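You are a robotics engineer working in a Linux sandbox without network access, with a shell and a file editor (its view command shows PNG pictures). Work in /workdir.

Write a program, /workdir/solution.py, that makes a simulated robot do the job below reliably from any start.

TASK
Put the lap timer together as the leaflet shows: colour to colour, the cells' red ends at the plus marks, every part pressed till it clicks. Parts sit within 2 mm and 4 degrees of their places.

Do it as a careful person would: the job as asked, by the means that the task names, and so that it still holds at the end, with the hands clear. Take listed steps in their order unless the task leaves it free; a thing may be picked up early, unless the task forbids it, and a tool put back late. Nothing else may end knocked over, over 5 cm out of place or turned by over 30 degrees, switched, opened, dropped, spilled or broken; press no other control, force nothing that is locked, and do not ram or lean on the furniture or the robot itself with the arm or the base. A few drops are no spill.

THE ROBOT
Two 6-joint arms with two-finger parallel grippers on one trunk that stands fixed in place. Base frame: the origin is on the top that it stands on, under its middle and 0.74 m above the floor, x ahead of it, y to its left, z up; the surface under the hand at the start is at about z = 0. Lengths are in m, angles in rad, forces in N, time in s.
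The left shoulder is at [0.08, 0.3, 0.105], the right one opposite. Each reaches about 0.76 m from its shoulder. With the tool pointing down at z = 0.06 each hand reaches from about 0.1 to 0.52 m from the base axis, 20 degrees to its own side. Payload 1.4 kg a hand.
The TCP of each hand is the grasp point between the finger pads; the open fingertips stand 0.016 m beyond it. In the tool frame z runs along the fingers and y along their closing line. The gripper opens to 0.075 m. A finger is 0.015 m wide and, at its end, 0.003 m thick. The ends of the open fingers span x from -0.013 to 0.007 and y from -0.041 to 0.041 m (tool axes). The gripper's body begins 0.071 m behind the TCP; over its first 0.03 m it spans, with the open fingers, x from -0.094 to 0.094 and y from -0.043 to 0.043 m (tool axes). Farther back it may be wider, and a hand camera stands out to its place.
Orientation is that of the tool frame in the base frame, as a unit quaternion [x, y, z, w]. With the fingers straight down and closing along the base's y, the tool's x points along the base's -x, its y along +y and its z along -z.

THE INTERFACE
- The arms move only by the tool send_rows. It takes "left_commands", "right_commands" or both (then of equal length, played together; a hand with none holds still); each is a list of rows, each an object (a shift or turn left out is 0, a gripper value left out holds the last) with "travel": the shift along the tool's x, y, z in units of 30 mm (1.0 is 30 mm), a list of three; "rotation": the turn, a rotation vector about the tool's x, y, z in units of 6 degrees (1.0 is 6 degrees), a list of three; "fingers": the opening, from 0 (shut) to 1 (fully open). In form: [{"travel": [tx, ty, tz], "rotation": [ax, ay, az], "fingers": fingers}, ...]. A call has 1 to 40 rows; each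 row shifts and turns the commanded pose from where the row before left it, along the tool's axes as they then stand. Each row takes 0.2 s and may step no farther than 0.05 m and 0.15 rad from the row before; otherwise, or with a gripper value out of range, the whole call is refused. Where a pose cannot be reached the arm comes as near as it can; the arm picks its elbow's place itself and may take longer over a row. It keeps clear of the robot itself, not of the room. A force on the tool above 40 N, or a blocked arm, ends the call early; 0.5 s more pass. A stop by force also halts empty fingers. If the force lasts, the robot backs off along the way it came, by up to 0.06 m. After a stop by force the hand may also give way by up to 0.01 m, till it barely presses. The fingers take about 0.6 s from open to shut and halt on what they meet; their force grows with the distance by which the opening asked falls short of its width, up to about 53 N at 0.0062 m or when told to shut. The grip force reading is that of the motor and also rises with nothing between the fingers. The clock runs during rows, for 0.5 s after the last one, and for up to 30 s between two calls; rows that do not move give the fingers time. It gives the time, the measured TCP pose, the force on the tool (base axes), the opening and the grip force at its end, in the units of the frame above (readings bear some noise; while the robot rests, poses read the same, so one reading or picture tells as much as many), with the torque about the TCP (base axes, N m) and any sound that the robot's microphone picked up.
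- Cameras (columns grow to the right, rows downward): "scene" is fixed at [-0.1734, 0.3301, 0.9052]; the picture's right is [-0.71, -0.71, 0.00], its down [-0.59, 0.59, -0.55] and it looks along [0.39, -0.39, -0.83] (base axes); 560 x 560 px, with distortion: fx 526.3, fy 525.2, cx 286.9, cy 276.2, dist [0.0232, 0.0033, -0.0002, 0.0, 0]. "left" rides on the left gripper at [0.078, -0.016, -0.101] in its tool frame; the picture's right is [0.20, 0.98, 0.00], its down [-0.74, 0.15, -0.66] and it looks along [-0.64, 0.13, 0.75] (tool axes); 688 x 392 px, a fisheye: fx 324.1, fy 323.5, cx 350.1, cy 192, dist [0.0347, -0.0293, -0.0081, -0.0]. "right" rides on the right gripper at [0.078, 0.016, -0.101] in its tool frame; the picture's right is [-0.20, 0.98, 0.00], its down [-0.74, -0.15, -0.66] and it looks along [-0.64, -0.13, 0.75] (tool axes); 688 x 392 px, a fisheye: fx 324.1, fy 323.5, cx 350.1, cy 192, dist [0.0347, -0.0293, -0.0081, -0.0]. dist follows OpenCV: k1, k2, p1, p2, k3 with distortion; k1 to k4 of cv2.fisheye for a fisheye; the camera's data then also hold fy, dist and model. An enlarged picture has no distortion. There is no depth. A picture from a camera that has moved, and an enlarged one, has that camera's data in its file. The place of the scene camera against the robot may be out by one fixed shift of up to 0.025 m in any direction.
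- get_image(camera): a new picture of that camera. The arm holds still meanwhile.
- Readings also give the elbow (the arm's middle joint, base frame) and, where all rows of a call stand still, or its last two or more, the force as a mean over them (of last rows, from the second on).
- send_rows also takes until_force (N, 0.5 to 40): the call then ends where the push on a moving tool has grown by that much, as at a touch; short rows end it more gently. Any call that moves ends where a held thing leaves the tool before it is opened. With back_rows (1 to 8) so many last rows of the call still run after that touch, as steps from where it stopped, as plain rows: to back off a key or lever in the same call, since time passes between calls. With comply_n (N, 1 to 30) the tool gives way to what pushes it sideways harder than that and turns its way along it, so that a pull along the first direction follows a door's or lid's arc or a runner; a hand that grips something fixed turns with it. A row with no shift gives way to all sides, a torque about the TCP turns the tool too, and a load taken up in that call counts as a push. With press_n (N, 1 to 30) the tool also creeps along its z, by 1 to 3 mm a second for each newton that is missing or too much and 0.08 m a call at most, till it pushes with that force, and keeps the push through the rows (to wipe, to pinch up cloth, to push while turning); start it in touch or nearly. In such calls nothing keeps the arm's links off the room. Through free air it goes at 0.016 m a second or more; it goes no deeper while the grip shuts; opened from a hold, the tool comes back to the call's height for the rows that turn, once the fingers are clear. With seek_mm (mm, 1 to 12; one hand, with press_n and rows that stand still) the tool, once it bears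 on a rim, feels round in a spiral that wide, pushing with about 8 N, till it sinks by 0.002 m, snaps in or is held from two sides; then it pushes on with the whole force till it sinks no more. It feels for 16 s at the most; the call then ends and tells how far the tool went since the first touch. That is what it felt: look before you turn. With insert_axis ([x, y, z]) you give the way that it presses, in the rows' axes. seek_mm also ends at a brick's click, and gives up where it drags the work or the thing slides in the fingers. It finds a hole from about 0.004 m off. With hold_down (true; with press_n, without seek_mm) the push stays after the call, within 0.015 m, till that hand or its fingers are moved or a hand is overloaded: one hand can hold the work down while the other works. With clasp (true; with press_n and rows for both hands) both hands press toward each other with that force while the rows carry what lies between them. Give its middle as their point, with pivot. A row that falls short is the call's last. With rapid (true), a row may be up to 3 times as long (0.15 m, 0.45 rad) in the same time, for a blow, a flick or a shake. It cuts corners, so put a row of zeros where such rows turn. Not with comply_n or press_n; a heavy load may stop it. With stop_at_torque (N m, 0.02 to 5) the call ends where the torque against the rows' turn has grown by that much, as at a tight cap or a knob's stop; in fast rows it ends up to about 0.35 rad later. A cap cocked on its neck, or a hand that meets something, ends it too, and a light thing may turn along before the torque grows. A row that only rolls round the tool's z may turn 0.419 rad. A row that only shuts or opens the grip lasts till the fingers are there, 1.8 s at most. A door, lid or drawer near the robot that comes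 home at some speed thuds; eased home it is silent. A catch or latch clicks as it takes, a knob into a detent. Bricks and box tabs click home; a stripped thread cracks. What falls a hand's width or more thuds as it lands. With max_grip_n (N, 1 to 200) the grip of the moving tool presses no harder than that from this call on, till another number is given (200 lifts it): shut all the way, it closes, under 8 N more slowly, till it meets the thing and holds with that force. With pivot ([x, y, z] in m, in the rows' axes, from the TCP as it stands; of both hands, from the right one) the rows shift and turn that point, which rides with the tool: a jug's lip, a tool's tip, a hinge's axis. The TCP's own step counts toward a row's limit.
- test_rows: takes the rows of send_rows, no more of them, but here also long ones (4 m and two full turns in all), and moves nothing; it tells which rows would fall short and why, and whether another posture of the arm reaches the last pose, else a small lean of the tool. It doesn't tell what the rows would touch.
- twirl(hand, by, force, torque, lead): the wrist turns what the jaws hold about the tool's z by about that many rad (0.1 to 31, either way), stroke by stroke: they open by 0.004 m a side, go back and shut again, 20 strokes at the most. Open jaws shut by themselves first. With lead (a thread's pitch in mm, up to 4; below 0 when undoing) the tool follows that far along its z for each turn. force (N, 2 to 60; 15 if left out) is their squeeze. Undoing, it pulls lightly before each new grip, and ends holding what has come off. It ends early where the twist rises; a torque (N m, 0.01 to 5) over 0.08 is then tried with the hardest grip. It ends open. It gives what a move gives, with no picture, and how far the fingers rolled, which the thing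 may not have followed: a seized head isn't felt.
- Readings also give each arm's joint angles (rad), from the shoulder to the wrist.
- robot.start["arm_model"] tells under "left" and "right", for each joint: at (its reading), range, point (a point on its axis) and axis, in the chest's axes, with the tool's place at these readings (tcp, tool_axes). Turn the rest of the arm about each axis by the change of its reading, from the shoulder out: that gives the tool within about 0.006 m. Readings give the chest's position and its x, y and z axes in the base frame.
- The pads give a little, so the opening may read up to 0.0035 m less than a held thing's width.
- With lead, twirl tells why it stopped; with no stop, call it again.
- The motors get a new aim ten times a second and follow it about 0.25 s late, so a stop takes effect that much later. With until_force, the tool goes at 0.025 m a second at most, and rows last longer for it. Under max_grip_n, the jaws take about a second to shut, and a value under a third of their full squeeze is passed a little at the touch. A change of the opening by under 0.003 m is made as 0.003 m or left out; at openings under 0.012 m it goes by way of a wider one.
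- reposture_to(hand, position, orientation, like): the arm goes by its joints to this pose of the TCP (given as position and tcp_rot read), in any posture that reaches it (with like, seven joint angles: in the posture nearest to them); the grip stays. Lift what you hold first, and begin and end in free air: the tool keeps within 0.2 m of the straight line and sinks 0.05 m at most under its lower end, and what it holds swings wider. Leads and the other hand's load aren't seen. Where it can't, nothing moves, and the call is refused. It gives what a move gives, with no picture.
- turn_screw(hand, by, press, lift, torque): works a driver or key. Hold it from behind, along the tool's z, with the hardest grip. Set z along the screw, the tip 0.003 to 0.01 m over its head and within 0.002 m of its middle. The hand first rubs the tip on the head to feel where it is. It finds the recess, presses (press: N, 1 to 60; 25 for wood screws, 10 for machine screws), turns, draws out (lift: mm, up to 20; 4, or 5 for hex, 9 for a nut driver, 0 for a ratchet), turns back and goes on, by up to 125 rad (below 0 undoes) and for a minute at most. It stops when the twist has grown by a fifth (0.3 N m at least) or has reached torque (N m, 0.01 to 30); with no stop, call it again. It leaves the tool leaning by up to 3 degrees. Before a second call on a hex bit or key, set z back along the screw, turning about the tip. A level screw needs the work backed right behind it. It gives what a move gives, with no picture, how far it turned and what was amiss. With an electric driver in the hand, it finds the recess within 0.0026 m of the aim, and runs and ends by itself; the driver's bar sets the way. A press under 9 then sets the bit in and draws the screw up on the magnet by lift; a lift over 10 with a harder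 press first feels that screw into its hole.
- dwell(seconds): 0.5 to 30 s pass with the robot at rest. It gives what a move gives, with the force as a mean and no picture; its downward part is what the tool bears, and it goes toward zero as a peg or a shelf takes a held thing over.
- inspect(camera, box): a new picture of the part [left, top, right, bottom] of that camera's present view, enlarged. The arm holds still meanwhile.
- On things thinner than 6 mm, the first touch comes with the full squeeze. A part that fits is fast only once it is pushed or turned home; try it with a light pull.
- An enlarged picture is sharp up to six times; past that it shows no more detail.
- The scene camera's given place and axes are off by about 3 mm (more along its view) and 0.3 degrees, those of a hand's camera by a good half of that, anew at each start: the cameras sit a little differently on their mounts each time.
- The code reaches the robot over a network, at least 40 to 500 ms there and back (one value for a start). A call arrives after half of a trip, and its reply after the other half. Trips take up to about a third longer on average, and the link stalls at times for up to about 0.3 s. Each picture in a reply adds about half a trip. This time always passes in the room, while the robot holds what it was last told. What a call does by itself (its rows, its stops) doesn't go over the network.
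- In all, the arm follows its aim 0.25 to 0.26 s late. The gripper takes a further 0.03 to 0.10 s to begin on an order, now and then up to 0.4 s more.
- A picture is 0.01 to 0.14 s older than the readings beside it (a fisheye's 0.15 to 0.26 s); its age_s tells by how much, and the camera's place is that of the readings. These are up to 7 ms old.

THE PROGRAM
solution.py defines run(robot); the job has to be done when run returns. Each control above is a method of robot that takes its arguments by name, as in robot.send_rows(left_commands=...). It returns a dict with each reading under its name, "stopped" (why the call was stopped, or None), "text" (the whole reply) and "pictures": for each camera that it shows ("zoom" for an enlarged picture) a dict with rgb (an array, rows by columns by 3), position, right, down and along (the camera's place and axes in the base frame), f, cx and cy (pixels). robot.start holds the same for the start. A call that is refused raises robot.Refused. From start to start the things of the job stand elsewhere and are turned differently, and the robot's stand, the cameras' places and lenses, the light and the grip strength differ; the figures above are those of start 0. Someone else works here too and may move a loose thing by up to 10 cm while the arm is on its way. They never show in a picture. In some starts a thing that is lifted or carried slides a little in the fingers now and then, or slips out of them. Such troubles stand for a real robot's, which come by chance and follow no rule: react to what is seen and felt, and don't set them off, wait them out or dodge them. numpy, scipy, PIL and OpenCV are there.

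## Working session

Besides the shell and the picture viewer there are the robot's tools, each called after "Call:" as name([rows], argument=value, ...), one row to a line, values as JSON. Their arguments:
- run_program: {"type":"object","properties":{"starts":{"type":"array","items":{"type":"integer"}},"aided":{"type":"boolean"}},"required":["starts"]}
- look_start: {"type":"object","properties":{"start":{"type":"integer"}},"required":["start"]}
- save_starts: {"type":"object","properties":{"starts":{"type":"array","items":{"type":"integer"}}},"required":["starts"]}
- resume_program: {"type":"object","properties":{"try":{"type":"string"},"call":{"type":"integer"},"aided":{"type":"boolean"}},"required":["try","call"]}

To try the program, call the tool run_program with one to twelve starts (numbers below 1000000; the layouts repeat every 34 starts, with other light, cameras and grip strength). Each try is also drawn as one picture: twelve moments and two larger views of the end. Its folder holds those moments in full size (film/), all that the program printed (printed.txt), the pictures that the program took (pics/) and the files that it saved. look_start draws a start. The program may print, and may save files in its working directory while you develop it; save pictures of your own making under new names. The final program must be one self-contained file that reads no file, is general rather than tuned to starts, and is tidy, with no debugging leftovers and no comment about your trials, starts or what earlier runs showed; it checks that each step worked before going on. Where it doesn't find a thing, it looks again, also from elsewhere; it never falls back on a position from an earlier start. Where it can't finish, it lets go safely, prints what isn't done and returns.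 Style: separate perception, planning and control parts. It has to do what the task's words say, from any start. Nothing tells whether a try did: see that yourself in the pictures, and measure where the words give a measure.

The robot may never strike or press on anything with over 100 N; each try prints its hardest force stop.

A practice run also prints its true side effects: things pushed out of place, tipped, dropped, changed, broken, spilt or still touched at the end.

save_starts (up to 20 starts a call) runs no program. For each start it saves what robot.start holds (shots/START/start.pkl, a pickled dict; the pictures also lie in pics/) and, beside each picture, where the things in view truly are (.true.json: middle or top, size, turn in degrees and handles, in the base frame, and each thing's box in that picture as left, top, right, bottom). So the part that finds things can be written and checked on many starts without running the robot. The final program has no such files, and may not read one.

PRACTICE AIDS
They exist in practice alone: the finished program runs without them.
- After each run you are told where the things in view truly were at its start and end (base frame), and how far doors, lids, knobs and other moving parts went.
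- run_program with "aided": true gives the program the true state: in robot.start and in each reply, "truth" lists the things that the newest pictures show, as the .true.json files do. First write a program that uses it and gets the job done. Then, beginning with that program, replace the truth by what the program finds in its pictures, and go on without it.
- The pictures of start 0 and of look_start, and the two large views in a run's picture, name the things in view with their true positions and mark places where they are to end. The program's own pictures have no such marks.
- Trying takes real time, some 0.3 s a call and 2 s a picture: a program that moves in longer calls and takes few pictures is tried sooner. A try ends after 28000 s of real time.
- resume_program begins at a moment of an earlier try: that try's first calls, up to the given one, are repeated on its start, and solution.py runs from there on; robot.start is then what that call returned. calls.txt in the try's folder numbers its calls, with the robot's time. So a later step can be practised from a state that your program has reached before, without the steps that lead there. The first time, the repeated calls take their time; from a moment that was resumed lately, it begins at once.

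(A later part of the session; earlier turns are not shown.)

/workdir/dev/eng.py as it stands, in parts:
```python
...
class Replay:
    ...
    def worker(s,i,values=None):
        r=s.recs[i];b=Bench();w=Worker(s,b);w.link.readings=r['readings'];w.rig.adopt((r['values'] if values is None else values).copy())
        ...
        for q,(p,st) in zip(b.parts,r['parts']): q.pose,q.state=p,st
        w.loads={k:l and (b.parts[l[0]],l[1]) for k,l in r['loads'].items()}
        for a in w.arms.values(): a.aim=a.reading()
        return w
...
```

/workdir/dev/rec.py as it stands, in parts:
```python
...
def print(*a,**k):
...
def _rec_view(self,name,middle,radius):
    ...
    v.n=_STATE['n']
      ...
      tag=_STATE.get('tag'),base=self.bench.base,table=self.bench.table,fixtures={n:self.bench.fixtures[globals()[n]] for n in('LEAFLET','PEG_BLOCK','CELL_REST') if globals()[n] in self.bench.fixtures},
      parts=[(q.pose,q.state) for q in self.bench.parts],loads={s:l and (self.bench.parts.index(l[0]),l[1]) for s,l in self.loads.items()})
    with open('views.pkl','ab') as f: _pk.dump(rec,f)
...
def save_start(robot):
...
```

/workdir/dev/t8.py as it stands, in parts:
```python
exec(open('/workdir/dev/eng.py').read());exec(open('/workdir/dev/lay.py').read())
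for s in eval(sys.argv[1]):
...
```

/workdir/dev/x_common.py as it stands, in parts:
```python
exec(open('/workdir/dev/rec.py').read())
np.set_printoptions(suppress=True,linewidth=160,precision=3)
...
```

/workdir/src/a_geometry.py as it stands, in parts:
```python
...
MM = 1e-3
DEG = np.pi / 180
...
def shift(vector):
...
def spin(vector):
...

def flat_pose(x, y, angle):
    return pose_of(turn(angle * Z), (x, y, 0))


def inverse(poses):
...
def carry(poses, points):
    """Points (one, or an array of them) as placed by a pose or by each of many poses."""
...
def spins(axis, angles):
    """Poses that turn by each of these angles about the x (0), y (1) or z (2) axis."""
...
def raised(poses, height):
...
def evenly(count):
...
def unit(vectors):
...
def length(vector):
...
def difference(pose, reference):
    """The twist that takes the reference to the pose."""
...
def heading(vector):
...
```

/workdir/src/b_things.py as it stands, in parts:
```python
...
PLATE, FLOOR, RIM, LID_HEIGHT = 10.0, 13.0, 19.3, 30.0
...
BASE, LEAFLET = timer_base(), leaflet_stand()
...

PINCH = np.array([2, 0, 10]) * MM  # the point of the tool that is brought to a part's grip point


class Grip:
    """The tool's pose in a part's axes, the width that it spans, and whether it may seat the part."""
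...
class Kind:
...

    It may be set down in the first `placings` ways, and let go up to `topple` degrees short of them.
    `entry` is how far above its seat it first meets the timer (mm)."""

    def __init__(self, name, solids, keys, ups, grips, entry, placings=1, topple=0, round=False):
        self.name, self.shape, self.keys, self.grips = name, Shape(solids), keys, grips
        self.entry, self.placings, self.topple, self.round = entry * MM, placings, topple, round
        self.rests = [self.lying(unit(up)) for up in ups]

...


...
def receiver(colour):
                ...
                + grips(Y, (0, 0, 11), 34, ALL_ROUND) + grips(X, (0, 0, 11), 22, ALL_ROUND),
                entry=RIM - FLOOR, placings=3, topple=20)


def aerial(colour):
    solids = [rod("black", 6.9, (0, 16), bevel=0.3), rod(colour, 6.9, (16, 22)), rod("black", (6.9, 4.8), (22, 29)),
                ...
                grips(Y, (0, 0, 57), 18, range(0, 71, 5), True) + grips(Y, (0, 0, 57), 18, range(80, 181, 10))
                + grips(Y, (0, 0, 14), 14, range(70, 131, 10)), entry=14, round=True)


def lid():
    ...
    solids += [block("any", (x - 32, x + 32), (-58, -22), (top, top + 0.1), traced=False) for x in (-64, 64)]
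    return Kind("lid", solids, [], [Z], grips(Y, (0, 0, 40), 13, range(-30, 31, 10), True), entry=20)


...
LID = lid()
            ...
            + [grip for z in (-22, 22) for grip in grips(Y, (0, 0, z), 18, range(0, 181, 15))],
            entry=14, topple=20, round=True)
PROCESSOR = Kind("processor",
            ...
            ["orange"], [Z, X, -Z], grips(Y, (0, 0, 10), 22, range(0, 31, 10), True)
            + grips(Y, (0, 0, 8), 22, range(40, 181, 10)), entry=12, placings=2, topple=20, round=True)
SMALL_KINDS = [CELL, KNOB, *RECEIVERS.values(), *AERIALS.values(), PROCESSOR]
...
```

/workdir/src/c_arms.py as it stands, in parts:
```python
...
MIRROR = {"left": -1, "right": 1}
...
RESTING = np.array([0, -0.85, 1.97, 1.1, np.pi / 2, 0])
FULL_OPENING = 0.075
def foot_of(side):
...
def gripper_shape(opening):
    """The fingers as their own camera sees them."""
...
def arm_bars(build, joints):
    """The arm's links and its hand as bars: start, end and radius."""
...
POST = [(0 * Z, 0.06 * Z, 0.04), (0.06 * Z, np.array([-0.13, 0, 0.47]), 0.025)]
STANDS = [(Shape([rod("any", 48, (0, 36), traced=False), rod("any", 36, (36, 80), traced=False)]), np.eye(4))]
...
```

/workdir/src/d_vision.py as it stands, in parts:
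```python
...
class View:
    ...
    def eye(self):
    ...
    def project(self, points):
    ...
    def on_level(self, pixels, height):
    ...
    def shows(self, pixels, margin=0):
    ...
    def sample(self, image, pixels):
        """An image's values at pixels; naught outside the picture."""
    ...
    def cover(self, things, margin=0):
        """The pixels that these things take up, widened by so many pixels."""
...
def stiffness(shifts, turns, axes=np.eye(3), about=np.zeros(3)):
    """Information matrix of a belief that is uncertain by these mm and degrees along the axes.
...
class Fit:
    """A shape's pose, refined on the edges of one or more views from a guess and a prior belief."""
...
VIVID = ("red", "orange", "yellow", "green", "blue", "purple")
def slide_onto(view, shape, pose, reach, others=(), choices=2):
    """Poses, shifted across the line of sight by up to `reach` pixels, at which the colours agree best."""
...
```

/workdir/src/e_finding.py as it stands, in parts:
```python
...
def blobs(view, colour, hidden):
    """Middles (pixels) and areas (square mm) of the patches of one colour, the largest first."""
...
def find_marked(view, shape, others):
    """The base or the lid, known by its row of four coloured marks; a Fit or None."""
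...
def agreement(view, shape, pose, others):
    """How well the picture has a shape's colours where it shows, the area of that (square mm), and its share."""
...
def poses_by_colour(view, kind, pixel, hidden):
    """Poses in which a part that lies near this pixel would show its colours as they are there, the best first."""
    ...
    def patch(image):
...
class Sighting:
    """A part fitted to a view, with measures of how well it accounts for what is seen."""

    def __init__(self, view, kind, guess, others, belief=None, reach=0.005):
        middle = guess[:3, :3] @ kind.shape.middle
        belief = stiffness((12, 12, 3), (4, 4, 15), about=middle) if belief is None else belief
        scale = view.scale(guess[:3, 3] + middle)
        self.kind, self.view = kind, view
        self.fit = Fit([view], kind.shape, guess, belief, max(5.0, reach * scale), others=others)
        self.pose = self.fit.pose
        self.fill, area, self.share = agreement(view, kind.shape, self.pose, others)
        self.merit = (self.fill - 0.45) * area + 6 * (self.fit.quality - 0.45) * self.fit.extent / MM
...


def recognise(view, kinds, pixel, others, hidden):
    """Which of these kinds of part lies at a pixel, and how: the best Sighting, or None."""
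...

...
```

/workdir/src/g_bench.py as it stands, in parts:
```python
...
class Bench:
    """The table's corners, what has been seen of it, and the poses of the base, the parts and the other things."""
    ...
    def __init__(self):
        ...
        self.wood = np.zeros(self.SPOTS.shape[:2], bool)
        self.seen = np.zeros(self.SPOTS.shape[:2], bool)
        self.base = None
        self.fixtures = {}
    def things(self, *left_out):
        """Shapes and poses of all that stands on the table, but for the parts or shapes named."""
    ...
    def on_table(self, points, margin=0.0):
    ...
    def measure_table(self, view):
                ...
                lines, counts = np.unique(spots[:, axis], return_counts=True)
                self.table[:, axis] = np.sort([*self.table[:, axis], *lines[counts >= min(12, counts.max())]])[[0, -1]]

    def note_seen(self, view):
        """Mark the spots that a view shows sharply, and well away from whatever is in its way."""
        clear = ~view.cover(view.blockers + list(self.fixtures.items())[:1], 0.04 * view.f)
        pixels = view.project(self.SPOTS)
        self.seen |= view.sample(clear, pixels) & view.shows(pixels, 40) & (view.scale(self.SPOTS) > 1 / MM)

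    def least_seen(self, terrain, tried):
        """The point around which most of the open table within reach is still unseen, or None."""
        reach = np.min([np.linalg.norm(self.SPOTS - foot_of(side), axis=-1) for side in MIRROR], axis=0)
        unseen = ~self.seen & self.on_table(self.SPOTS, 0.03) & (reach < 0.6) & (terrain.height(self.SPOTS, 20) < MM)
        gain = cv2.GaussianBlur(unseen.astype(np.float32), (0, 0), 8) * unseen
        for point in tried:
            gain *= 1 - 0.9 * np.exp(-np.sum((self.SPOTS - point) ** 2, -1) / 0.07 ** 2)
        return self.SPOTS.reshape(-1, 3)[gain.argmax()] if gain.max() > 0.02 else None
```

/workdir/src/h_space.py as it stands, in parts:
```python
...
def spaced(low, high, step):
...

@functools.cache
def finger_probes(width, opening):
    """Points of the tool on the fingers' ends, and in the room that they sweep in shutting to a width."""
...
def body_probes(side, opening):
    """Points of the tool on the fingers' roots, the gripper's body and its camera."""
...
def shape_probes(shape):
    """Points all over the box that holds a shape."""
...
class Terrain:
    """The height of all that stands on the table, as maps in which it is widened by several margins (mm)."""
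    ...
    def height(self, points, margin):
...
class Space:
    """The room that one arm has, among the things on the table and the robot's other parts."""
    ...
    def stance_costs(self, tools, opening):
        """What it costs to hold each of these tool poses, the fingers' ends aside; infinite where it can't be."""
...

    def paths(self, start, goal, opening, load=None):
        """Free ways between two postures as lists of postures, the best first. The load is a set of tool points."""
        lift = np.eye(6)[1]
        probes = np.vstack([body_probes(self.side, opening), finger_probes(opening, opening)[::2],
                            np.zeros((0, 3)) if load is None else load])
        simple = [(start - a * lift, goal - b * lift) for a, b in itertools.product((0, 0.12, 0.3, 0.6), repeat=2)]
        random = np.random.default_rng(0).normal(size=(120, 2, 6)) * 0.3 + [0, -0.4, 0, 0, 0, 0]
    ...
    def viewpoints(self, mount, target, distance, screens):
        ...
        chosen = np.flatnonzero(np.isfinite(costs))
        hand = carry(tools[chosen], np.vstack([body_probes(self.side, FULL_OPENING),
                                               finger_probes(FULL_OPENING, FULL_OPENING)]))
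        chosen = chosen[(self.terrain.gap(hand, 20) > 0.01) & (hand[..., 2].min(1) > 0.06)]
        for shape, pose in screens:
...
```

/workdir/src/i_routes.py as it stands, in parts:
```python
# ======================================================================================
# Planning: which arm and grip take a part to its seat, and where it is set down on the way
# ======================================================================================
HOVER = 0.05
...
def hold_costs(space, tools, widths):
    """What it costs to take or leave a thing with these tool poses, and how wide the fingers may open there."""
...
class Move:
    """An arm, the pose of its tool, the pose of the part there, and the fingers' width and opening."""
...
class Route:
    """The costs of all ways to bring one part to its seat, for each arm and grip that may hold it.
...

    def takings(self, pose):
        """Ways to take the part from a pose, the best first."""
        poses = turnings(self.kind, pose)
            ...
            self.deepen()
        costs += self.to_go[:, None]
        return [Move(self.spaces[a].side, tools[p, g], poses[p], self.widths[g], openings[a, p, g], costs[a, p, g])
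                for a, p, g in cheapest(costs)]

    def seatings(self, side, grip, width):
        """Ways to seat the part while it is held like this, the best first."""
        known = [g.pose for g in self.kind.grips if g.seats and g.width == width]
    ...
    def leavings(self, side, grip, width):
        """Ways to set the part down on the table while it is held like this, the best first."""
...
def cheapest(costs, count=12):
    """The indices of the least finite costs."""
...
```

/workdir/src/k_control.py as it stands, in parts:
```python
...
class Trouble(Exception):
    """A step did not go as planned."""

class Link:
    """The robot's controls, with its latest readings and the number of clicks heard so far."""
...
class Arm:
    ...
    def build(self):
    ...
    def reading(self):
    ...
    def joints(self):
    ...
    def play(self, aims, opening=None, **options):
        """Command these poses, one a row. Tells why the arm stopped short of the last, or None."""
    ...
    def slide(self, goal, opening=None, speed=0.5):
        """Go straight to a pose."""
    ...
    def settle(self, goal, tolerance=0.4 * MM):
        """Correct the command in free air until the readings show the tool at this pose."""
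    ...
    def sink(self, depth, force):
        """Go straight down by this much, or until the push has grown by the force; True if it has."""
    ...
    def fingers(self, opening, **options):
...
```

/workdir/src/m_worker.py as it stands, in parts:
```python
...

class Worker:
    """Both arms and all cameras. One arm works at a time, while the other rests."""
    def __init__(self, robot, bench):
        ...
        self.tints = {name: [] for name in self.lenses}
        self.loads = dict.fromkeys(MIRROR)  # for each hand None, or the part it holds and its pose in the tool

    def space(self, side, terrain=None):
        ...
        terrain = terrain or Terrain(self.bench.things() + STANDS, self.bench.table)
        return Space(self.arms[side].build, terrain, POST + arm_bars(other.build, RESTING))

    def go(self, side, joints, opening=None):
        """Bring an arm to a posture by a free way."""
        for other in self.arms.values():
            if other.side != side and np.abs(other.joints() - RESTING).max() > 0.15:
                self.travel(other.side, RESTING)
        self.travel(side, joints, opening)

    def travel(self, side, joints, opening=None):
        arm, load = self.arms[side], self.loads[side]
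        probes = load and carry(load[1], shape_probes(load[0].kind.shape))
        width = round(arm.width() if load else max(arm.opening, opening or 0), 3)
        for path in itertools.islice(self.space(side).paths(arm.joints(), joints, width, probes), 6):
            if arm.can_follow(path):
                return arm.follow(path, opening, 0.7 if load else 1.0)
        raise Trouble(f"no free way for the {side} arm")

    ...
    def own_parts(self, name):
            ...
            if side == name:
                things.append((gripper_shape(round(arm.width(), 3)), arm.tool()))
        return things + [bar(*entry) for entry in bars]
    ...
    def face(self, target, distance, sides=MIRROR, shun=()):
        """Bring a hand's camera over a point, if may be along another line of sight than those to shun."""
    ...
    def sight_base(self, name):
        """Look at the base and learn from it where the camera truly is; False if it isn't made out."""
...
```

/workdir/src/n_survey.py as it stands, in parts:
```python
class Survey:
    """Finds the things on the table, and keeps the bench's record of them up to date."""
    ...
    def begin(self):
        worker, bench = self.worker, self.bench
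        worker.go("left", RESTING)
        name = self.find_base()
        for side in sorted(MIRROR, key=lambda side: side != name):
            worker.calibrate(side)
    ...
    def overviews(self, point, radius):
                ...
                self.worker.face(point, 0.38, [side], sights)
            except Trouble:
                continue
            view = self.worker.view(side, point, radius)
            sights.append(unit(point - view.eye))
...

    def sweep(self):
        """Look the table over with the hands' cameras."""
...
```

```bash
cd /workdir && python - <<'EOF'
p='src/g_bench.py';s=open(p).read()
s=s.replace('''        self.seen = np.zeros(self.SPOTS.shape[:2], bool)
''','''        self.doubt = np.ones(self.SPOTS.shape[:2], np.float32)  # how likely a missing part is to lie there
''')
s=s[:s.index('    def note_seen')]+'''    def note_seen(self, view):
        """Lower the doubt where a view shows the table sharply, and well away from whatever is in its way."""
        clear = ~view.cover(view.blockers + [entry for entry in self.fixtures.items() if entry[0] is LEAFLET],
                            0.03 * view.f)
        pixels = view.project(self.SPOTS)
        self.doubt[view.sample(clear, pixels) & view.shows(pixels, 30) & (view.scale(self.SPOTS) > 1 / MM)] *= 0.15

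    def suspect(self, point, radius, weight):
        self.doubt += weight * np.exp(-np.sum((self.SPOTS - point)[..., :2] ** 2, -1) / radius ** 2)

    def most_doubtful(self, tried):
        """The point of the table within reach around which a missing part is most likely to lie."""
        reach = np.min([np.linalg.norm(self.SPOTS - foot_of(side), axis=-1) for side in MIRROR], axis=0)
        doubt = self.doubt * (self.on_table(self.SPOTS, 0.02) & (reach < 0.62))
        doubt *= Terrain(self.things() + STANDS, self.table).height(self.SPOTS, 8) < 0.035
        gain = cv2.GaussianBlur(doubt, (0, 0), 6) * np.sqrt(doubt)
        for point in tried:
            gain *= 1 - 0.8 * np.exp(-np.sum((self.SPOTS - point) ** 2, -1) / 0.07 ** 2)
        return self.SPOTS.reshape(-1, 3)[gain.argmax()]

    def missing(self):
        return [part for part in self.parts if part.pose is None]
'''
s=s.replace('''                self.table[:, axis] = np.sort([*self.table[:, axis], *lines[counts >= min(12, counts.max())]])[[0, -1]]''',
'''                ends = lines[counts >= min(12, counts.max())][[0, -1]] + (0.01, -0.01)
                self.table[:, axis] = np.sort([*self.table[:, axis], *ends])[[0, -1]]''')
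open(p,'w').write(s)

p='src/e_finding.py';s=open(p).read()
s=s[:s.index('def recognise(')]+'''def recognise(view, kinds, pixel, others):
    """Sightings of the ways in which a part of these kinds may lie at a pixel."""
    hidden = view.cover(others + view.blockers)
    return [Sighting(view, kind, guess, others) for kind in kinds
            for guess in poses_by_colour(view, kind, pixel, hidden)[:5]]


def best_of(sightings):
    best = max(sightings, key=lambda sighting: sighting.merit, default=None)
    return best if best and best.good else None


def find_parts(view, kinds, others, wanted):
    """Sightings of parts of these kinds where `wanted` (a test on points) holds, and the spots of
    their colours that remain unexplained."""
    found, others, riddles = [], list(others), []
    claimed = view.cover(others + view.blockers, 0.004 * view.scale(view.on_level(view.size / 2, 0)))
    patches = [(area, colour, pixel) for colour in sorted({key for kind in kinds for key in kind.keys})
               for pixel, area in blobs(view, colour, claimed)
               if 50 < area < 2000 and wanted(view.on_level(pixel, 0.012))]
    for _, colour, pixel in sorted(patches, key=lambda patch: (patch[1] not in VIVID, -patch[0]))[:20]:
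        if not view.sample(view.cover([(s.kind.shape, s.pose) for s in found], 2), pixel):
            sighting = best_of(recognise(view, [kind for kind in SMALL_KINDS if colour in kind.keys], pixel, others))
            if sighting and sighting.share > 0.65:
                found.append(sighting)
                others.append((sighting.kind.shape, sighting.pose))
            elif colour in VIVID:
                riddles.append(view.on_level(pixel, 0.012))
    return found, riddles
'''
s=s.replace('''    def __init__(self, view, kind, guess, others, belief=None, reach=0.005):
        middle = guess[:3, :3] @ kind.shape.middle
        belief = stiffness((12, 12, 3), (4, 4, 15), about=middle) if belief is None else belief
        scale = view.scale(guess[:3, 3] + middle)
        self.kind, self.view = kind, view
        self.fit = Fit([view], kind.shape, guess, belief, max(5.0, reach * scale), others=others)
''','''    def __init__(self, view, kind, guess, others, belief=None, reach=0.005):
        middle = guess[:3, :3] @ kind.shape.middle
        belief = stiffness((12, 12, 3), (4, 4, 15), about=middle) if belief is None else belief
        scale = view.scale(guess[:3, 3] + middle)
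        self.kind, self.view = kind, view
        self.fit = Fit([view], kind.shape, guess, belief, max(5.0, reach * scale), others=others,
                       count=600 if kind is LID else 260)
''')
open(p,'w').write(s)

p='src/h_space.py';s=open(p).read()
s=s.replace('''    def paths(self, start''','''    def clear_above(self, tool, height, opening, load=None):
        """The lowest pose, at least this high over a tool pose, in which the hand and its load are well clear."""
        tools = np.array([raised(tool, height + extra) for extra in np.arange(0, 0.09, 0.01)])
        points = carry(tools, hand_probes(self.side, opening, load))
        clear = (self.terrain.gap(points, 8) > 8 * MM) & np.isfinite(self.stance_costs(tools, opening))
        return tools[clear.argmax()] if clear.any() else None

    def paths(self, start''')
s=s.replace('''        lift = np.eye(6)[1]
        probes = np.vstack([body_probes(self.side, opening), finger_probes(opening, opening)[::2],
                            np.zeros((0, 3)) if load is None else load])
''','''        lift, probes = np.eye(6)[1], hand_probes(self.side, opening, load)
''')
s=s.replace('''@functools.cache
def hand_balls''','''def hand_probes(side, opening, load=None):
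    return np.vstack([body_probes(side, opening), finger_probes(opening, opening)] + ([] if load is None else [load]))


@functools.cache
def hand_balls''')
s=s.replace('''        hand = carry(tools[chosen], np.vstack([body_probes(self.side, FULL_OPENING),
                                               finger_probes(FULL_OPENING, FULL_OPENING)]))
''','''        hand = carry(tools[chosen], hand_probes(self.side, FULL_OPENING))
''')
open(p,'w').write(s)

p='src/k_control.py';s=open(p).read()
s=s.replace('''class Link:''','''class NoWay(Trouble):
    """No way was found for a move, so it was not begun."""


class Link:''')
open(p,'w').write(s)

p='src/m_worker.py';s=open(p).read()
s=s.replace('''        return Space(self.arms[side].build, terrain, POST + arm_bars(other.build, RESTING))
''','''        bars = [(start, end, radius + 0.015) for start, end, radius in arm_bars(other.build, RESTING)]
        return Space(self.arms[side].build, terrain, POST + bars)

    def load_probes(self, side):
        load = self.loads[side]
        return load and carry(load.in_hand, shape_probes(load.part.kind.shape))
''')
s=s.replace('''        probes = load and carry(load[1], shape_probes(load[0].kind.shape))
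        width = round(arm.width() if load else max(arm.opening, opening or 0), 3)
        for path in itertools.islice(self.space(side).paths(arm.joints(), joints, width, probes), 6):''','''        width = load.width if load else round(max(arm.opening, opening or 0), 3)
        for path in itertools.islice(self.space(side).paths(arm.joints(), joints, width, self.load_probes(side)), 6):''')
s=s.replace('raise Trouble(f"no free way for','raise NoWay(f"no free way for')
s=s.replace('''            except Trouble:
                continue
        raise Trouble("no camera can be brought there")''','''            except NoWay:
                continue
        raise NoWay("no camera can be brought there")''')
s=s.replace('''            except Trouble:
                continue
            self.sight_base(side)''','''            except NoWay:
                continue
            self.sight_base(side)''')
s=s.replace('''        self.loads = dict.fromkeys(MIRROR)  # for each hand None, or the part it holds and its pose in the tool
''','''        self.loads = dict.fromkeys(MIRROR)
''')
s=s.replace('''class Worker:''','''class Load:
    """A part in a hand: its pose in the tool's axes, and the width by which it is held."""

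    def __init__(self, part, in_hand, width):
        self.part, self.in_hand, self.width = part, in_hand, width


class Worker:''')
s=s.replace('''                things.append((gripper_shape(round(arm.width(), 3)), arm.tool()))''','''                load = self.loads[side]
                things.append((gripper_shape(load.width if load else round(arm.width(), 3)), arm.tool()))''')
s=s.replace('''    def go(self, side, joints, opening=None):
        """Bring an arm to a posture by a free way."""
        for other in self.arms.values():
            if other.side != side and np.abs(other.joints() - RESTING).max() > 0.15:
                self.travel(other.side, RESTING)
        self.travel(side, joints, opening)
''','''    def rest(self, sides=MIRROR):
        for side in sides:
            if np.abs(self.arms[side].joints() - RESTING).max() > 0.15:
                self.travel(side, RESTING)

    def go(self, side, joints, opening=None):
        """Bring an arm to a posture by a free way."""
        self.rest(set(MIRROR) - {side})
        self.travel(side, joints, opening)
''')
open(p,'w').write(s)

p='src/n_survey.py';s=open(p).read()
s=s.replace('''        worker.go("left", RESTING)
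        name =''','''        worker.rest()
        name =''')
s=s.replace('''        worker.go("left", RESTING)
        worker.sight_base("scene")
        self.sweep()''','''        worker.rest()
        worker.sight_base("scene")
        for point in itertools.product(*(spaced(low + 0.15, high - 0.15, 0.3) for low, high in bench.table.T), [0]):
            self.take_in(worker.view("scene", np.array(point), 0.2))
        self.search(bench.parts)''')
s=s.replace("except Trouble:","except NoWay:")
s=s[:s.index('    def sweep(self)')]+'''    def search(self, parts, looks=30):
        """Look the table over with the hands' cameras until these parts are found."""
        tried, sights = [], []
        while len(tried) < looks and any(part.pose is None for part in parts):
            point = self.bench.most_doubtful(tried)
            shun = [sight for sight, other in zip(sights, tried) if length(other - point) < 0.1]
            tried.append(point)
            sights.append(0 * Z)
            try:
                view = self.worker.view(self.worker.face(point, 0.28, shun=shun), point, 0.16)
            except NoWay:
                continue
            sights[-1] = unit(point - view.eye)
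            self.take_in(view)

    def take_in(self, view, *known):
        """Bring the record of the loose parts, but for those named, up to date with a view."""
        bench = self.bench
        bench.note_seen(view)
        for part in bench.parts:
            if part.state == "loose" and part.pose is not None and part not in known:
                self.check(view, part)
        for part in bench.missing():
            fit = part.kind is LID and find_marked(view, LID.shape, bench.things())
            if fit:
                part.pose = fit.pose
        sightings, riddles = find_parts(view, [part.kind for part in bench.missing()], bench.things(), bench.on_table)
        for sighting in sightings:
            part = next((part for part in bench.missing() if part.kind is sighting.kind), None)
            if part:
                part.pose = sighting.pose
        for point in riddles:
            bench.suspect(point, 0.03, 5)

    def check(self, view, part):
        """Fit a part anew if the view shows its place, and give it up as missing if it is plainly not there."""
        others = self.bench.things(part)
        if agreement(view, part.kind.shape, part.pose, others)[2] > 0.6:
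            sighting = Sighting(view, part.kind, part.pose, others)
            if sighting.good:
                part.pose = sighting.pose
            elif sighting.share > 0.85 and sighting.fill < 0.45:
                self.lose(part)

    def lose(self, part):
        self.bench.suspect(part.pose[:3, 3], 0.1, 5)
        part.pose, part.state = None, "loose"

    def examine(self, side, part):
        """A close look at a loose part and its surroundings; False if it isn't there."""
        shape, others = part.kind.shape, self.bench.things(part)
        middle = carry(part.pose, shape.middle)
        view = self.worker.view(side, middle, shape.radius + 0.04)
        sightings = [Sighting(view, part.kind, guess, others)
                     for guess in slide_onto(view, shape, part.pose, 0.012 * view.scale(middle), others, 1)]
        if part.kind is not LID:
            sightings += recognise(view, [part.kind], view.project(middle), others)
        best = best_of(sightings)
        print("   examine", part.kind.name, [(round(s.merit), round(s.fit.quality, 2), round(s.fill, 2)) for s in sightings], best and difference(best.pose, part.pose) / np.repeat([MM, DEG], 3))
        if best:
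            part.pose = best.pose
            self.take_in(view, part)
        else:
            self.lose(part)
            self.take_in(self.worker.view(side, middle, 0.17))
        return best is not None
'''
open(p,'w').write(s)

p='src/i_routes.py';s=open(p).read()
s=s.replace('''    def takings(self, pose):
        """Ways to take the part from a pose, the best first."""''','''    def takings(self, pose, begun=None):
        """Ways to take the part from a pose, the best first; those like a move already begun are preferred."""''')
s=s.replace('''        costs += self.to_go[:, None]
''','''        costs += self.to_go[:, None]
        if begun:
            changes = np.linalg.norm(tools - begun.tool, axis=(2, 3))
            costs += [1.5 * (np.minimum(changes, 1) if space.side == begun.side else 1 + 0 * changes)
                      for space in self.spaces]
''')
open(p,'w').write(s)
p='src/b_things.py';s=open(p).read()
s=s.replace('''    `entry` is how far above its seat it first meets the timer (mm)."""

    def __init__(self, name, solids, keys, ups, grips, entry, placings=1, topple=0, round=False):''','''    `entry` is how far above its seat it first meets the timer, `button` where it is pressed from above (mm)."""

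    def __init__(self, name, solids, keys, ups, grips, entry, button, placings=1, topple=0, round=False):''')
s=s.replace('''        self.rests = [self''','''        self.button = np.array(button) * MM
        self.rests = [self''')
s=s.replace("entry=RIM - FLOOR, placings=3, topple=20)\n\n\ndef aerial","entry=RIM - FLOOR, button=(0, -5, 22), placings=3, topple=20)\n\n\ndef aerial")
s=s.replace("entry=14, round=True)","entry=14, button=(0, 0, 66), round=True)")
s=s.replace("True), entry=20)","True), entry=20,\n                button=(0, 0, 47.8))")
s=s.replace("entry=14, topple=20, round=True)","entry=14, button=(-9, 0, 0), topple=20, round=True)")
s=s.replace("entry=RIM - FLOOR, placings=3, topple=20)\nKNOB","entry=RIM - FLOOR, button=(0, -7, 18.6), placings=3, topple=20)\nKNOB")
s=s.replace("entry=12, placings=2, topple=20, round=True)","\n            entry=12, button=(0, 0, 15.8), placings=2, topple=20, round=True)").replace(", \n",",\n")
open(p,'w').write(s)
EOF
cat > src/p_handling.py <<'EOF'


# ======================================================================================
# Handling the parts
# ======================================================================================

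class Blocked(Trouble):
    """No grip can take a part where it lies."""


class Handler:
    """Takes parts, sets them down, and seats them."""

    TOUCH, PRESS = 6, 25  # N

    def __init__(self, worker, survey):
        self.worker, self.survey, self.bench = worker, survey, worker.bench

    def spaces(self, *left_out):
        terrain = Terrain(self.bench.things(*left_out) + STANDS, self.bench.table)
        return [self.worker.space(side, terrain) for side in MIRROR]

    def route(self, part, aside=False):
        return Route(self.spaces(part), self.bench, part, None if aside else self.bench.base @ part.seat)

    def approach(self, moves, height, opening=None):
        """Bring the hand over the first of these moves that it can get to."""
        worker, spaces = self.worker, dict(zip(MIRROR, self.spaces()))
        for move in moves:
            hover = spaces[move.side].clear_above(move.tool, height, move.width if opening is None else opening,
                                                  worker.load_probes(move.side))
            if hover is not None:
                try:
                    worker.go(move.side, worker.arms[move.side].build.joints(hover), opening)
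                    return move
                except NoWay:
                    continue
        raise NoWay("the hand can't be brought there")

    def withdraw(self, side, height=HOVER):
        arm = self.worker.arms[side]
        arm.aim = arm.reading()
        arm.slide(raised(arm.tool(), height), speed=0.3)

    def take(self, part, aside=False):
        """Grip a loose part, lift it and see how it sits in the fingers."""
        move = self.hover_over(part, aside)
        arm = self.worker.arms[move.side]
        print("   take", part.kind.name, move.side, "cost %.1f" % move.cost, "tool", move.tool[:3, 3], move.tool[2, :3], "w", move.width, move.opening)
        arm.slide(raised(move.tool, HOVER), move.opening)
        arm.settle(raised(move.tool, HOVER), MM)
        touched = arm.sink(HOVER, self.TOUCH + 2)
        short = arm.tool()[2, 3] - move.tool[2, 3]
        print("   sank", touched, difference(arm.tool(), move.tool) / np.repeat([MM, DEG], 3), arm.force())
        if short < 0.008:
            arm.fingers(0)
        print("   width", arm.width())
        if short >= 0.008 or not -0.005 < arm.width() - move.width < 0.003:
            arm.fingers(move.opening)
            self.withdraw(move.side)
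            raise Trouble(f"the fingers did not get round the {part.kind.name}")
        in_hand = inverse(arm.tool()) @ move.pose
        in_hand[1, 3] -= carry(in_hand @ inverse(move.pose) @ move.tool, PINCH)[1]
        self.worker.loads[move.side], part.state = Load(part, in_hand, move.width), "held"
        self.withdraw(move.side)
        self.look_in_hand(move.side)

    def hover_over(self, part, aside):
        """Get a hand over a loose part, and a fresh look at it; the move that takes it from there."""
        move = None
        for _ in range(5):
            moves = self.route(part, aside).takings(part.pose, move)
            if not moves:
                raise Blocked(f"no grip can take the {part.kind.name} where it lies")
            change = move and difference(moves[0].tool, move.tool)
            if move and moves[0].side == move.side and length(change[:3]) < 0.02 and length(change[3:]) < 0.3:
                return moves[0]
            move = self.approach(moves, HOVER, FULL_OPENING)
            if not self.survey.examine(move.side, part):
                break
        raise Trouble(f"the {part.kind.name} is not where it was seen")

    def look_in_hand(self, side):
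        """Find anew how the part sits in the fingers."""
        arm, load = self.worker.arms[side], self.worker.loads[side]
        kind, tool = load.part.kind, arm.tool()
        pose = tool @ load.in_hand
        view = self.worker.view(side, carry(pose, kind.shape.middle), 1.05 * kind.shape.radius + 0.008)
        belief = stiffness((4, 2, 4), (1.5, 10, 1.5), tool[:3, :3], carry(tool, PINCH) - pose[:3, 3])
        sightings = [Sighting(view, kind, spin_about(carry(tool, PINCH), angle * DEG * tool[:3, 1]) @ pose, [], belief, 0.004)
                     for angle in (0, -12, 12)]
        best = max(sightings, key=lambda sighting: sighting.merit)
        print("   in hand", [(round(s.merit), round(s.fit.quality, 2), round(s.fill, 2), round(s.share, 2)) for s in sightings], difference(inverse(tool) @ best.pose, load.in_hand) / np.repeat([MM, DEG], 3), np.sqrt(np.diag(best.fit.covariance)) / np.repeat([MM, DEG], 3))
        if best.fit.quality < 0.5 or best.fill < 0.6:
            raise Trouble(f"the {kind.name} can't be made out in the fingers")
        load.in_hand = inverse(tool) @ best.pose

    def deliver(self, side, aside=False):
        """Seat the held part if its grip allows that, else set it down for a better one."""
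        load = self.worker.loads[side]
        route, grip = self.route(load.part, aside), inverse(load.in_hand)
        try:
            self.seat(self.approach(route.seatings(side, grip, load.width), load.part.kind.entry + 0.012))
        except NoWay:
            self.set_down(self.approach(route.leavings(side, grip, load.width), 0.03))

    def set_down(self, move):
        arm, load = self.worker.arms[move.side], self.worker.loads[move.side]
        print("   set down", move.side, "cost %.1f" % move.cost, "tool", move.tool[:3, 3], move.tool[2, :3], "up", move.pose[2, :3])
        self.look_in_hand(move.side)
        lowest = carry(arm.tool() @ load.in_hand, load.part.kind.shape.points)[:, 2].min()
        touched = arm.sink(lowest + 0.008, self.TOUCH)
        print("   sank", touched, carry(arm.tool() @ load.in_hand, load.part.kind.shape.points)[:, 2].min() / MM, arm.force())
        self.let_go(move.side, move.opening, move.pose, "loose")

    def let_go(self, side, opening, pose, state):
        arm, part = self.worker.arms[side], self.worker.loads[side].part
        arm.fingers(opening)
        self.worker.loads[side], part.pose, part.state = None, pose, state
        self.withdraw(side)

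    def sight_timer(self, side, others):
        """The timer's pose as a hand's camera sees it now: by the lid once that is on, else by the base."""
        lid = next(part for part in self.bench.parts if part.kind is LID)
        shape, offset = (LID.shape, lid.seat) if lid.state == "seated" else (BASE, np.eye(4))
        guess, others = self.bench.base @ offset, self.bench.things(BASE, lid) + others
        view = self.worker.view(side, guess[:3, 3], 0.13)
        fit = Fit([view], shape, guess, stiffness((8, 8, 4), (1, 1, 3)), 20, others=others, count=900)
        print("   timer", round(fit.quality, 2), fit.count, difference(fit.pose, guess) / np.repeat([MM, DEG], 3), np.sqrt(np.diag(fit.covariance)) / np.repeat([MM, DEG], 3))
        if fit.quality < 0.5 or fit.count < 60:
            raise Trouble("the timer can't be made out")
        return fit.pose @ inverse(offset)

    def seat(self, move):
        side, link = move.side, self.worker.link
        arm, load = self.worker.arms[side], self.worker.loads[side]
        part, gap = load.part, load.part.kind.entry + 0.005
        print("   seat", part.kind.name, side, "cost %.1f" % move.cost, "tool", move.tool[:3, 3], move.tool[2, :3], "w", move.width, move.opening)
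        for stage in range(2):
            self.look_in_hand(side)
            held = arm.tool() @ load.in_hand
            seat = self.sight_timer(side, [(part.kind.shape, held)]) @ part.seat
            if part.kind.round:
                seat = seat @ spins(2, heading((seat[:3, :3].T @ held[:3, :3])[:, 0]))
            goal = seat @ inverse(load.in_hand)
            print("   off by", difference(held, seat) / np.repeat([MM, DEG], 3))
            arm.slide(raised(goal, gap), speed=0.2)
            arm.settle(raised(goal, gap))
        clicks = link.clicks
        touched = arm.sink(gap + 0.006, self.TOUCH)
        print("   touch", touched, difference(arm.tool(), goal) / np.repeat([MM, DEG], 3), arm.force(), link.clicks - clicks)
        if arm.tool()[2, 3] - goal[2, 3] > part.kind.entry - 0.002:
            axis = arm.tool()[:3, :3].T @ -Z
            arm.play([arm.aim] * 2, press_n=10, seek_mm=4, insert_axis=axis.tolist())
            arm.aim = arm.reading()
            print("   seek", difference(arm.tool(), goal) / np.repeat([MM, DEG], 3), arm.force(), link.clicks - clicks)
        if link.clicks == clicks and -goal[2, 2] > 0.9:
            for force in (6, 8, 12, 20, 25):
                touched = arm.sink(0.03, force)
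                print("   press", force, touched, difference(arm.tool(), goal) / np.repeat([MM, DEG], 3), arm.force(), link.clicks - clicks)
                if link.clicks > clicks:
                    break
        self.let_go(side, move.opening, self.bench.base @ part.seat, "seated" if link.clicks > clicks else "placed")

    def press(self, part):
        """Press a part home from above with the shut fingertips."""
        link, point = self.worker.link, carry(part.pose, part.kind.button)
        tools = shift(point + 2 * MM * Z) @ spin(np.pi * X) @ spins(2, evenly(24)) @ shift(-FINGERTIP)
        costs = np.array([hold_costs(space, tools, np.zeros(len(tools)))[0] for space in self.spaces()])
        move = self.approach([Move(list(MIRROR)[a], tools[t], part.pose, 0, 0, costs[a, t]) for a, t in cheapest(costs)],
                             0.03, 0.0)
        arm = self.worker.arms[move.side]
        goal = self.sight_timer(move.side, []) @ inverse(self.bench.base) @ move.tool
        arm.slide(raised(goal, 0.02), speed=0.2)
        arm.settle(raised(goal, 0.02))
        clicks = link.clicks
        for force in (6, 8, 12, 20, 25):
            touched = arm.sink(0.04, force)
            print("   press", force, touched, difference(arm.tool(), goal) / np.repeat([MM, DEG], 3), arm.force(), link.clicks - clicks)
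            if link.clicks > clicks:
                break
        self.withdraw(move.side)
        part.state = "seated"
EOF
python - <<'EOF'
p='/workdir/src/a_geometry.py';s=open(p).read()
s=s.replace('''def flat_pose(''','''def spin_about(point, vector):
    return shift(point) @ spin(vector) @ shift(-point)


def flat_pose(''')
open(p,'w').write(s)
p='/workdir/src/b_things.py';s=open(p).read()
s=s.replace('''grip point

''','''grip point
FINGERTIP = np.array([2, 0, 16.3]) * MM

''',1)
open(p,'w').write(s)
p='/workdir/dev/rec.py';s=open(p).read()
s=s.replace("l and (self.bench.parts.index(l[0]),l[1])","l and (self.bench.parts.index(l.part),l.in_hand,l.width)")
s+='''
_NAMED={}
def _named():
    if not _NAMED:
        for n in('BASE','LEAFLET','PEG_BLOCK','CELL_REST'): _NAMED[n]=globals()[n]
        for k in SMALL_KINDS+[LID]: _NAMED[k.name]=k;_NAMED[k.name+' shape']=k.shape
    return _NAMED
def checkpoint(job,robot):
    ids={id(v):k for k,v in _named().items()};ids[id(robot)]='robot'
    class P(_pk.Pickler):
        def persistent_id(s,o): return ids.get(id(o)) or ('class:'+o.__name__ if isinstance(o,type) and globals().get(o.__name__) is o and o.__module__==Bench.__module__ else None)
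    _os.makedirs('ck',exist_ok=True)
    with open('ck/%d.pkl'%_STATE['n'],'wb') as f: P(f).dump((job,_pk.load(open('start.pkl','rb'))))
def restore(path,robot):
    class U(_pk.Unpickler):
        def persistent_load(s,k): return robot if k=='robot' else globals()[k[6:]] if k.startswith('class:') else _named()[k]
    job,start=U(open(path,'rb')).load();_pk.dump(start,open('start.pkl','wb'));_STATE['n']=int(_os.path.basename(path)[:-4]);return job
'''
open(p,'w').write(s)
p='/workdir/dev/eng.py';s=open(p).read()
s=s.replace("l and (b.parts[l[0]],l[1])","l and Load(b.parts[l[0]],*l[1:])")
open(p,'w').write(s)
EOF
cat > src/z_job.py <<'EOF'


# ======================================================================================
# The job
# ======================================================================================

class Job:
    def __init__(self, robot):
        self.bench = Bench()
        self.worker = Worker(robot, self.bench)
        self.survey = Survey(self.worker)
        self.handler = Handler(self.worker, self.survey)
        self.troubles = dict.fromkeys(self.bench.parts, 0)

    def next_part(self):
        for step in self.bench.steps:
            waiting = [part for part in step if part.state != "seated"]
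            if waiting:
                return min(waiting, key=lambda part: (part.state == "loose", self.troubles[part]))
        return None

    def advance(self, part):
        if part.state == "held":
            self.handler.deliver(next(side for side, load in self.worker.loads.items() if load))
        elif part.state == "placed":
            self.handler.press(part)
        elif part.pose is None:
            self.survey.search([part])
        else:
            self.handler.take(part)

    def assemble(self):
        while part := self.next_part():
            try:
                self.advance(part)
            except Trouble as trouble:
                print("Trouble:", trouble)
                self.troubles[part] += 1
                if self.troubles[part] > 2:
                    return


def run(robot):
    job = Job(robot)
    job.survey.begin()
    job.assemble()
EOF
cat > dev/xj.py <<'EOF'
_adv=Job.advance
def _advance(self,part):
    checkpoint(self,self.worker.link.robot);_STATE['tag']=part.kind.name+' '+part.state
    print('==',part.kind.name,part.state,'t %.0f cpu %.0f'%(self.worker.link.readings['time_s'],_time.process_time()))
    if STOP(self,part): raise KeyboardInterrupt
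    return _adv(self,part)
Job.advance=_advance
_take_in=Survey.take_in
def _ti(self,view,*k):
    a=set(self.bench.missing());r=_take_in(self,view,*k);b=set(self.bench.missing())
    if a!=b: print('   found',[(p.kind.name,(carry(p.pose,p.kind.shape.middle)*1e3).round().tolist()) for p in a-b],'lost',[p.kind.name for p in b-a])
    return r
Survey.take_in=_ti
STOP=lambda job,part: False
RESUME=None
if _os.path.exists('/workdir/dev/opts.py'): exec(open('/workdir/dev/opts.py').read())
def run(robot):
    import traceback
    try:
        if RESUME: job=restore(RESUME,robot)
        else:
            save_start(robot);job=Job(robot);job.survey.begin()
        job.assemble()
    except KeyboardInterrupt: pass
    except Exception: print('RESULT crash',traceback.format_exc()[-1500:])
    print('RESULT',[p.kind.name for p in job.bench.parts if p.state!='seated'],'troubles',sum(job.troubles.values()),'cpu %.0f'%_time.process_time())
EOF
echo "STOP=lambda job,part: part.kind is CELL or sum(p.state=='seated' for p in job.bench.parts)>=2" > dev/opts.py
python build.py x_common xj
```

```text
2108 lines
```

Call:
run_program(starts=[7,1])

```text
start 7: the program ran to its end; ended at 587 s after 269 calls; force stops 0; side effects: none; picture: runs/015_start7/film.png
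truly, at the start (base frame, m): red receiver middle [0.489, 0.487, 0.011], turned -89.0 degrees; yellow receiver middle [0.317, 0.345, 0.011], turned -140.0 degrees; green receiver middle [0.406, 0.182, 0.011], turned -44.0 degrees; blue receiver middle [0.406, 0.242, 0.011], turned 136.0 degrees; purple cell middle [0.29, -0.077, 0.009], turned 125.0 degrees; purple cell middle [0.147, -0.018, 0.013], turned -118.0 degrees; processor module middle [0.199, -0.182, 0.014], turned -76.0 degrees; grey timer lid middle [0.443, -0.242, 0.024], turned -16.0 degrees; red stub aerial middle [0.48, 0.15, 0.008], turned 56.0 degrees; yellow stub aerial middle [0.466, 0.398, 0.008], turned 111.0 degrees; green stub aerial middle [0.423, 0.127, 0.008], turned -15.0 degrees; blue stub aerial middle [0.315, 0.279, 0.008], turned -53.0 degrees; orange menu knob middle [0.236, -0.301, 0.008], turned -40.0 degrees; peg block middle [0.38, 0.385, 0.011], turned -90.0 degrees; timer base middle [0.3, 0.13, 0.016], turned -90.0 degrees; leaflet middle [0.609, 0.147, 0.133], turned -90.0 degrees
truly, at the end (base frame, m): red receiver middle [0.334, 0.202, 0.037], turned -90.0 degrees; yellow receiver middle [0.317, 0.345, 0.011], turned -140.0 degrees; green receiver middle [0.334, 0.106, 0.037], turned -89.0 degrees; blue receiver middle [0.406, 0.242, 0.011], turned 136.0 degrees; purple cell middle [0.29, -0.077, 0.009], turned 125.0 degrees; purple cell middle [0.147, -0.018, 0.013], turned -118.0 degrees; processor module middle [0.199, -0.182, 0.014], turned -76.0 degrees; grey timer lid middle [0.443, -0.242, 0.024], turned -16.0 degrees; red stub aerial middle [0.48, 0.15, 0.008], turned 56.0 degrees; yellow stub aerial middle [0.466, 0.398, 0.008], turned 111.0 degrees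; green stub aerial middle [0.423, 0.127, 0.008], turned -15.0 degrees; blue stub aerial middle [0.315, 0.279, 0.008], turned -53.0 degrees; orange menu knob middle [0.236, -0.301, 0.008], turned -40.0 degrees; timer base middle [0.3, 0.13, 0.016], turned -90.0 degrees; cell rest middle [0.125, -0.006, 0.004], turned -118.0 degrees; leaflet middle [0.609, 0.147, 0.133], turned -90.0 degrees
RESULT ['yellow receiver', 'blue receiver', 'cell', 'cell', 'processor', 'lid', 'red aerial', 'yellow aerial', 'green aerial', 'blue aerial', 'knob'] troubles 1 cpu 177

start 1: the program ran to its end; ended at 499 s after 220 calls; force stops 0; side effects: none; picture: runs/015_start1/film.png
truly, at the start (base frame, m): red receiver middle [0.431, 0.301, 0.011], turned -2.0 degrees; yellow receiver middle [0.139, 0.11, 0.011], turned -30.0 degrees; green receiver middle [0.424, 0.411, 0.011], turned -63.0 degrees; blue receiver middle [0.374, 0.328, 0.011], turned 152.0 degrees; purple cell middle [0.022, -0.135, 0.009], turned -74.0 degrees; purple cell middle [0.254, -0.213, 0.009], turned -110.0 degrees; processor module middle [0.157, -0.241, 0.014], turned -2.0 degrees; grey timer lid middle [0.422, -0.24, 0.024], turned 147.0 degrees; red stub aerial middle [0.279, 0.398, 0.008], turned 120.0 degrees; yellow stub aerial middle [0.264, 0.278, 0.008], turned -174.0 degrees; green stub aerial middle [0.326, 0.277, 0.02], turned -88.0 degrees; blue stub aerial middle [0.428, 0.236, 0.008], turned 91.0 degrees; orange menu knob middle [0.26, -0.353, 0.008], turned -137.0 degrees; peg block middle [0.33, 0.335, 0.011], turned -90.0 degrees; leaflet middle [0.559, 0.12, 0.133], turned -90.0 degrees; timer base middle [0.25, 0.08, 0.016], turned -90.0 degrees
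truly, at the end (base frame, m): red receiver middle [0.431, 0.301, 0.011], turned -2.0 degrees; yellow receiver middle [0.032, 0.121, 0.011], turned -9.0 degrees; green receiver middle [0.284, 0.056, 0.037], turned -89.0 degrees; blue receiver middle [0.14, 0.486, 0.011], turned -39.0 degrees; purple cell middle [0.022, -0.135, 0.009], turned -74.0 degrees; purple cell middle [0.254, -0.213, 0.009], turned -110.0 degrees; processor module middle [0.157, -0.241, 0.014], turned -2.0 degrees; grey timer lid middle [0.422, -0.24, 0.024], turned 147.0 degrees; red stub aerial middle [0.279, 0.398, 0.008], turned 120.0 degrees; yellow stub aerial middle [0.264, 0.278, 0.008], turned -174.0 degrees; green stub aerial middle [0.326, 0.277, 0.02], turned -88.0 degrees; blue stub aerial middle [0.428, 0.236, 0.008], turned 91.0 degrees; orange menu knob middle [0.26, -0.353, 0.008], turned -137.0 degrees; peg block middle [0.33, 0.335, 0.011], turned -90.0 degrees; cell rest middle [0.207, -0.11, 0.004], turned -90.0 degrees; timer base middle [0.25, 0.08, 0.016], turned -90.0 degrees
RESULT ['red receiver', 'yellow receiver', 'blue receiver', 'cell', 'cell', 'processor', 'lid', 'red aerial', 'yellow aerial', 'green aerial', 'blue aerial', 'knob'] troubles 7 cpu 147
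```

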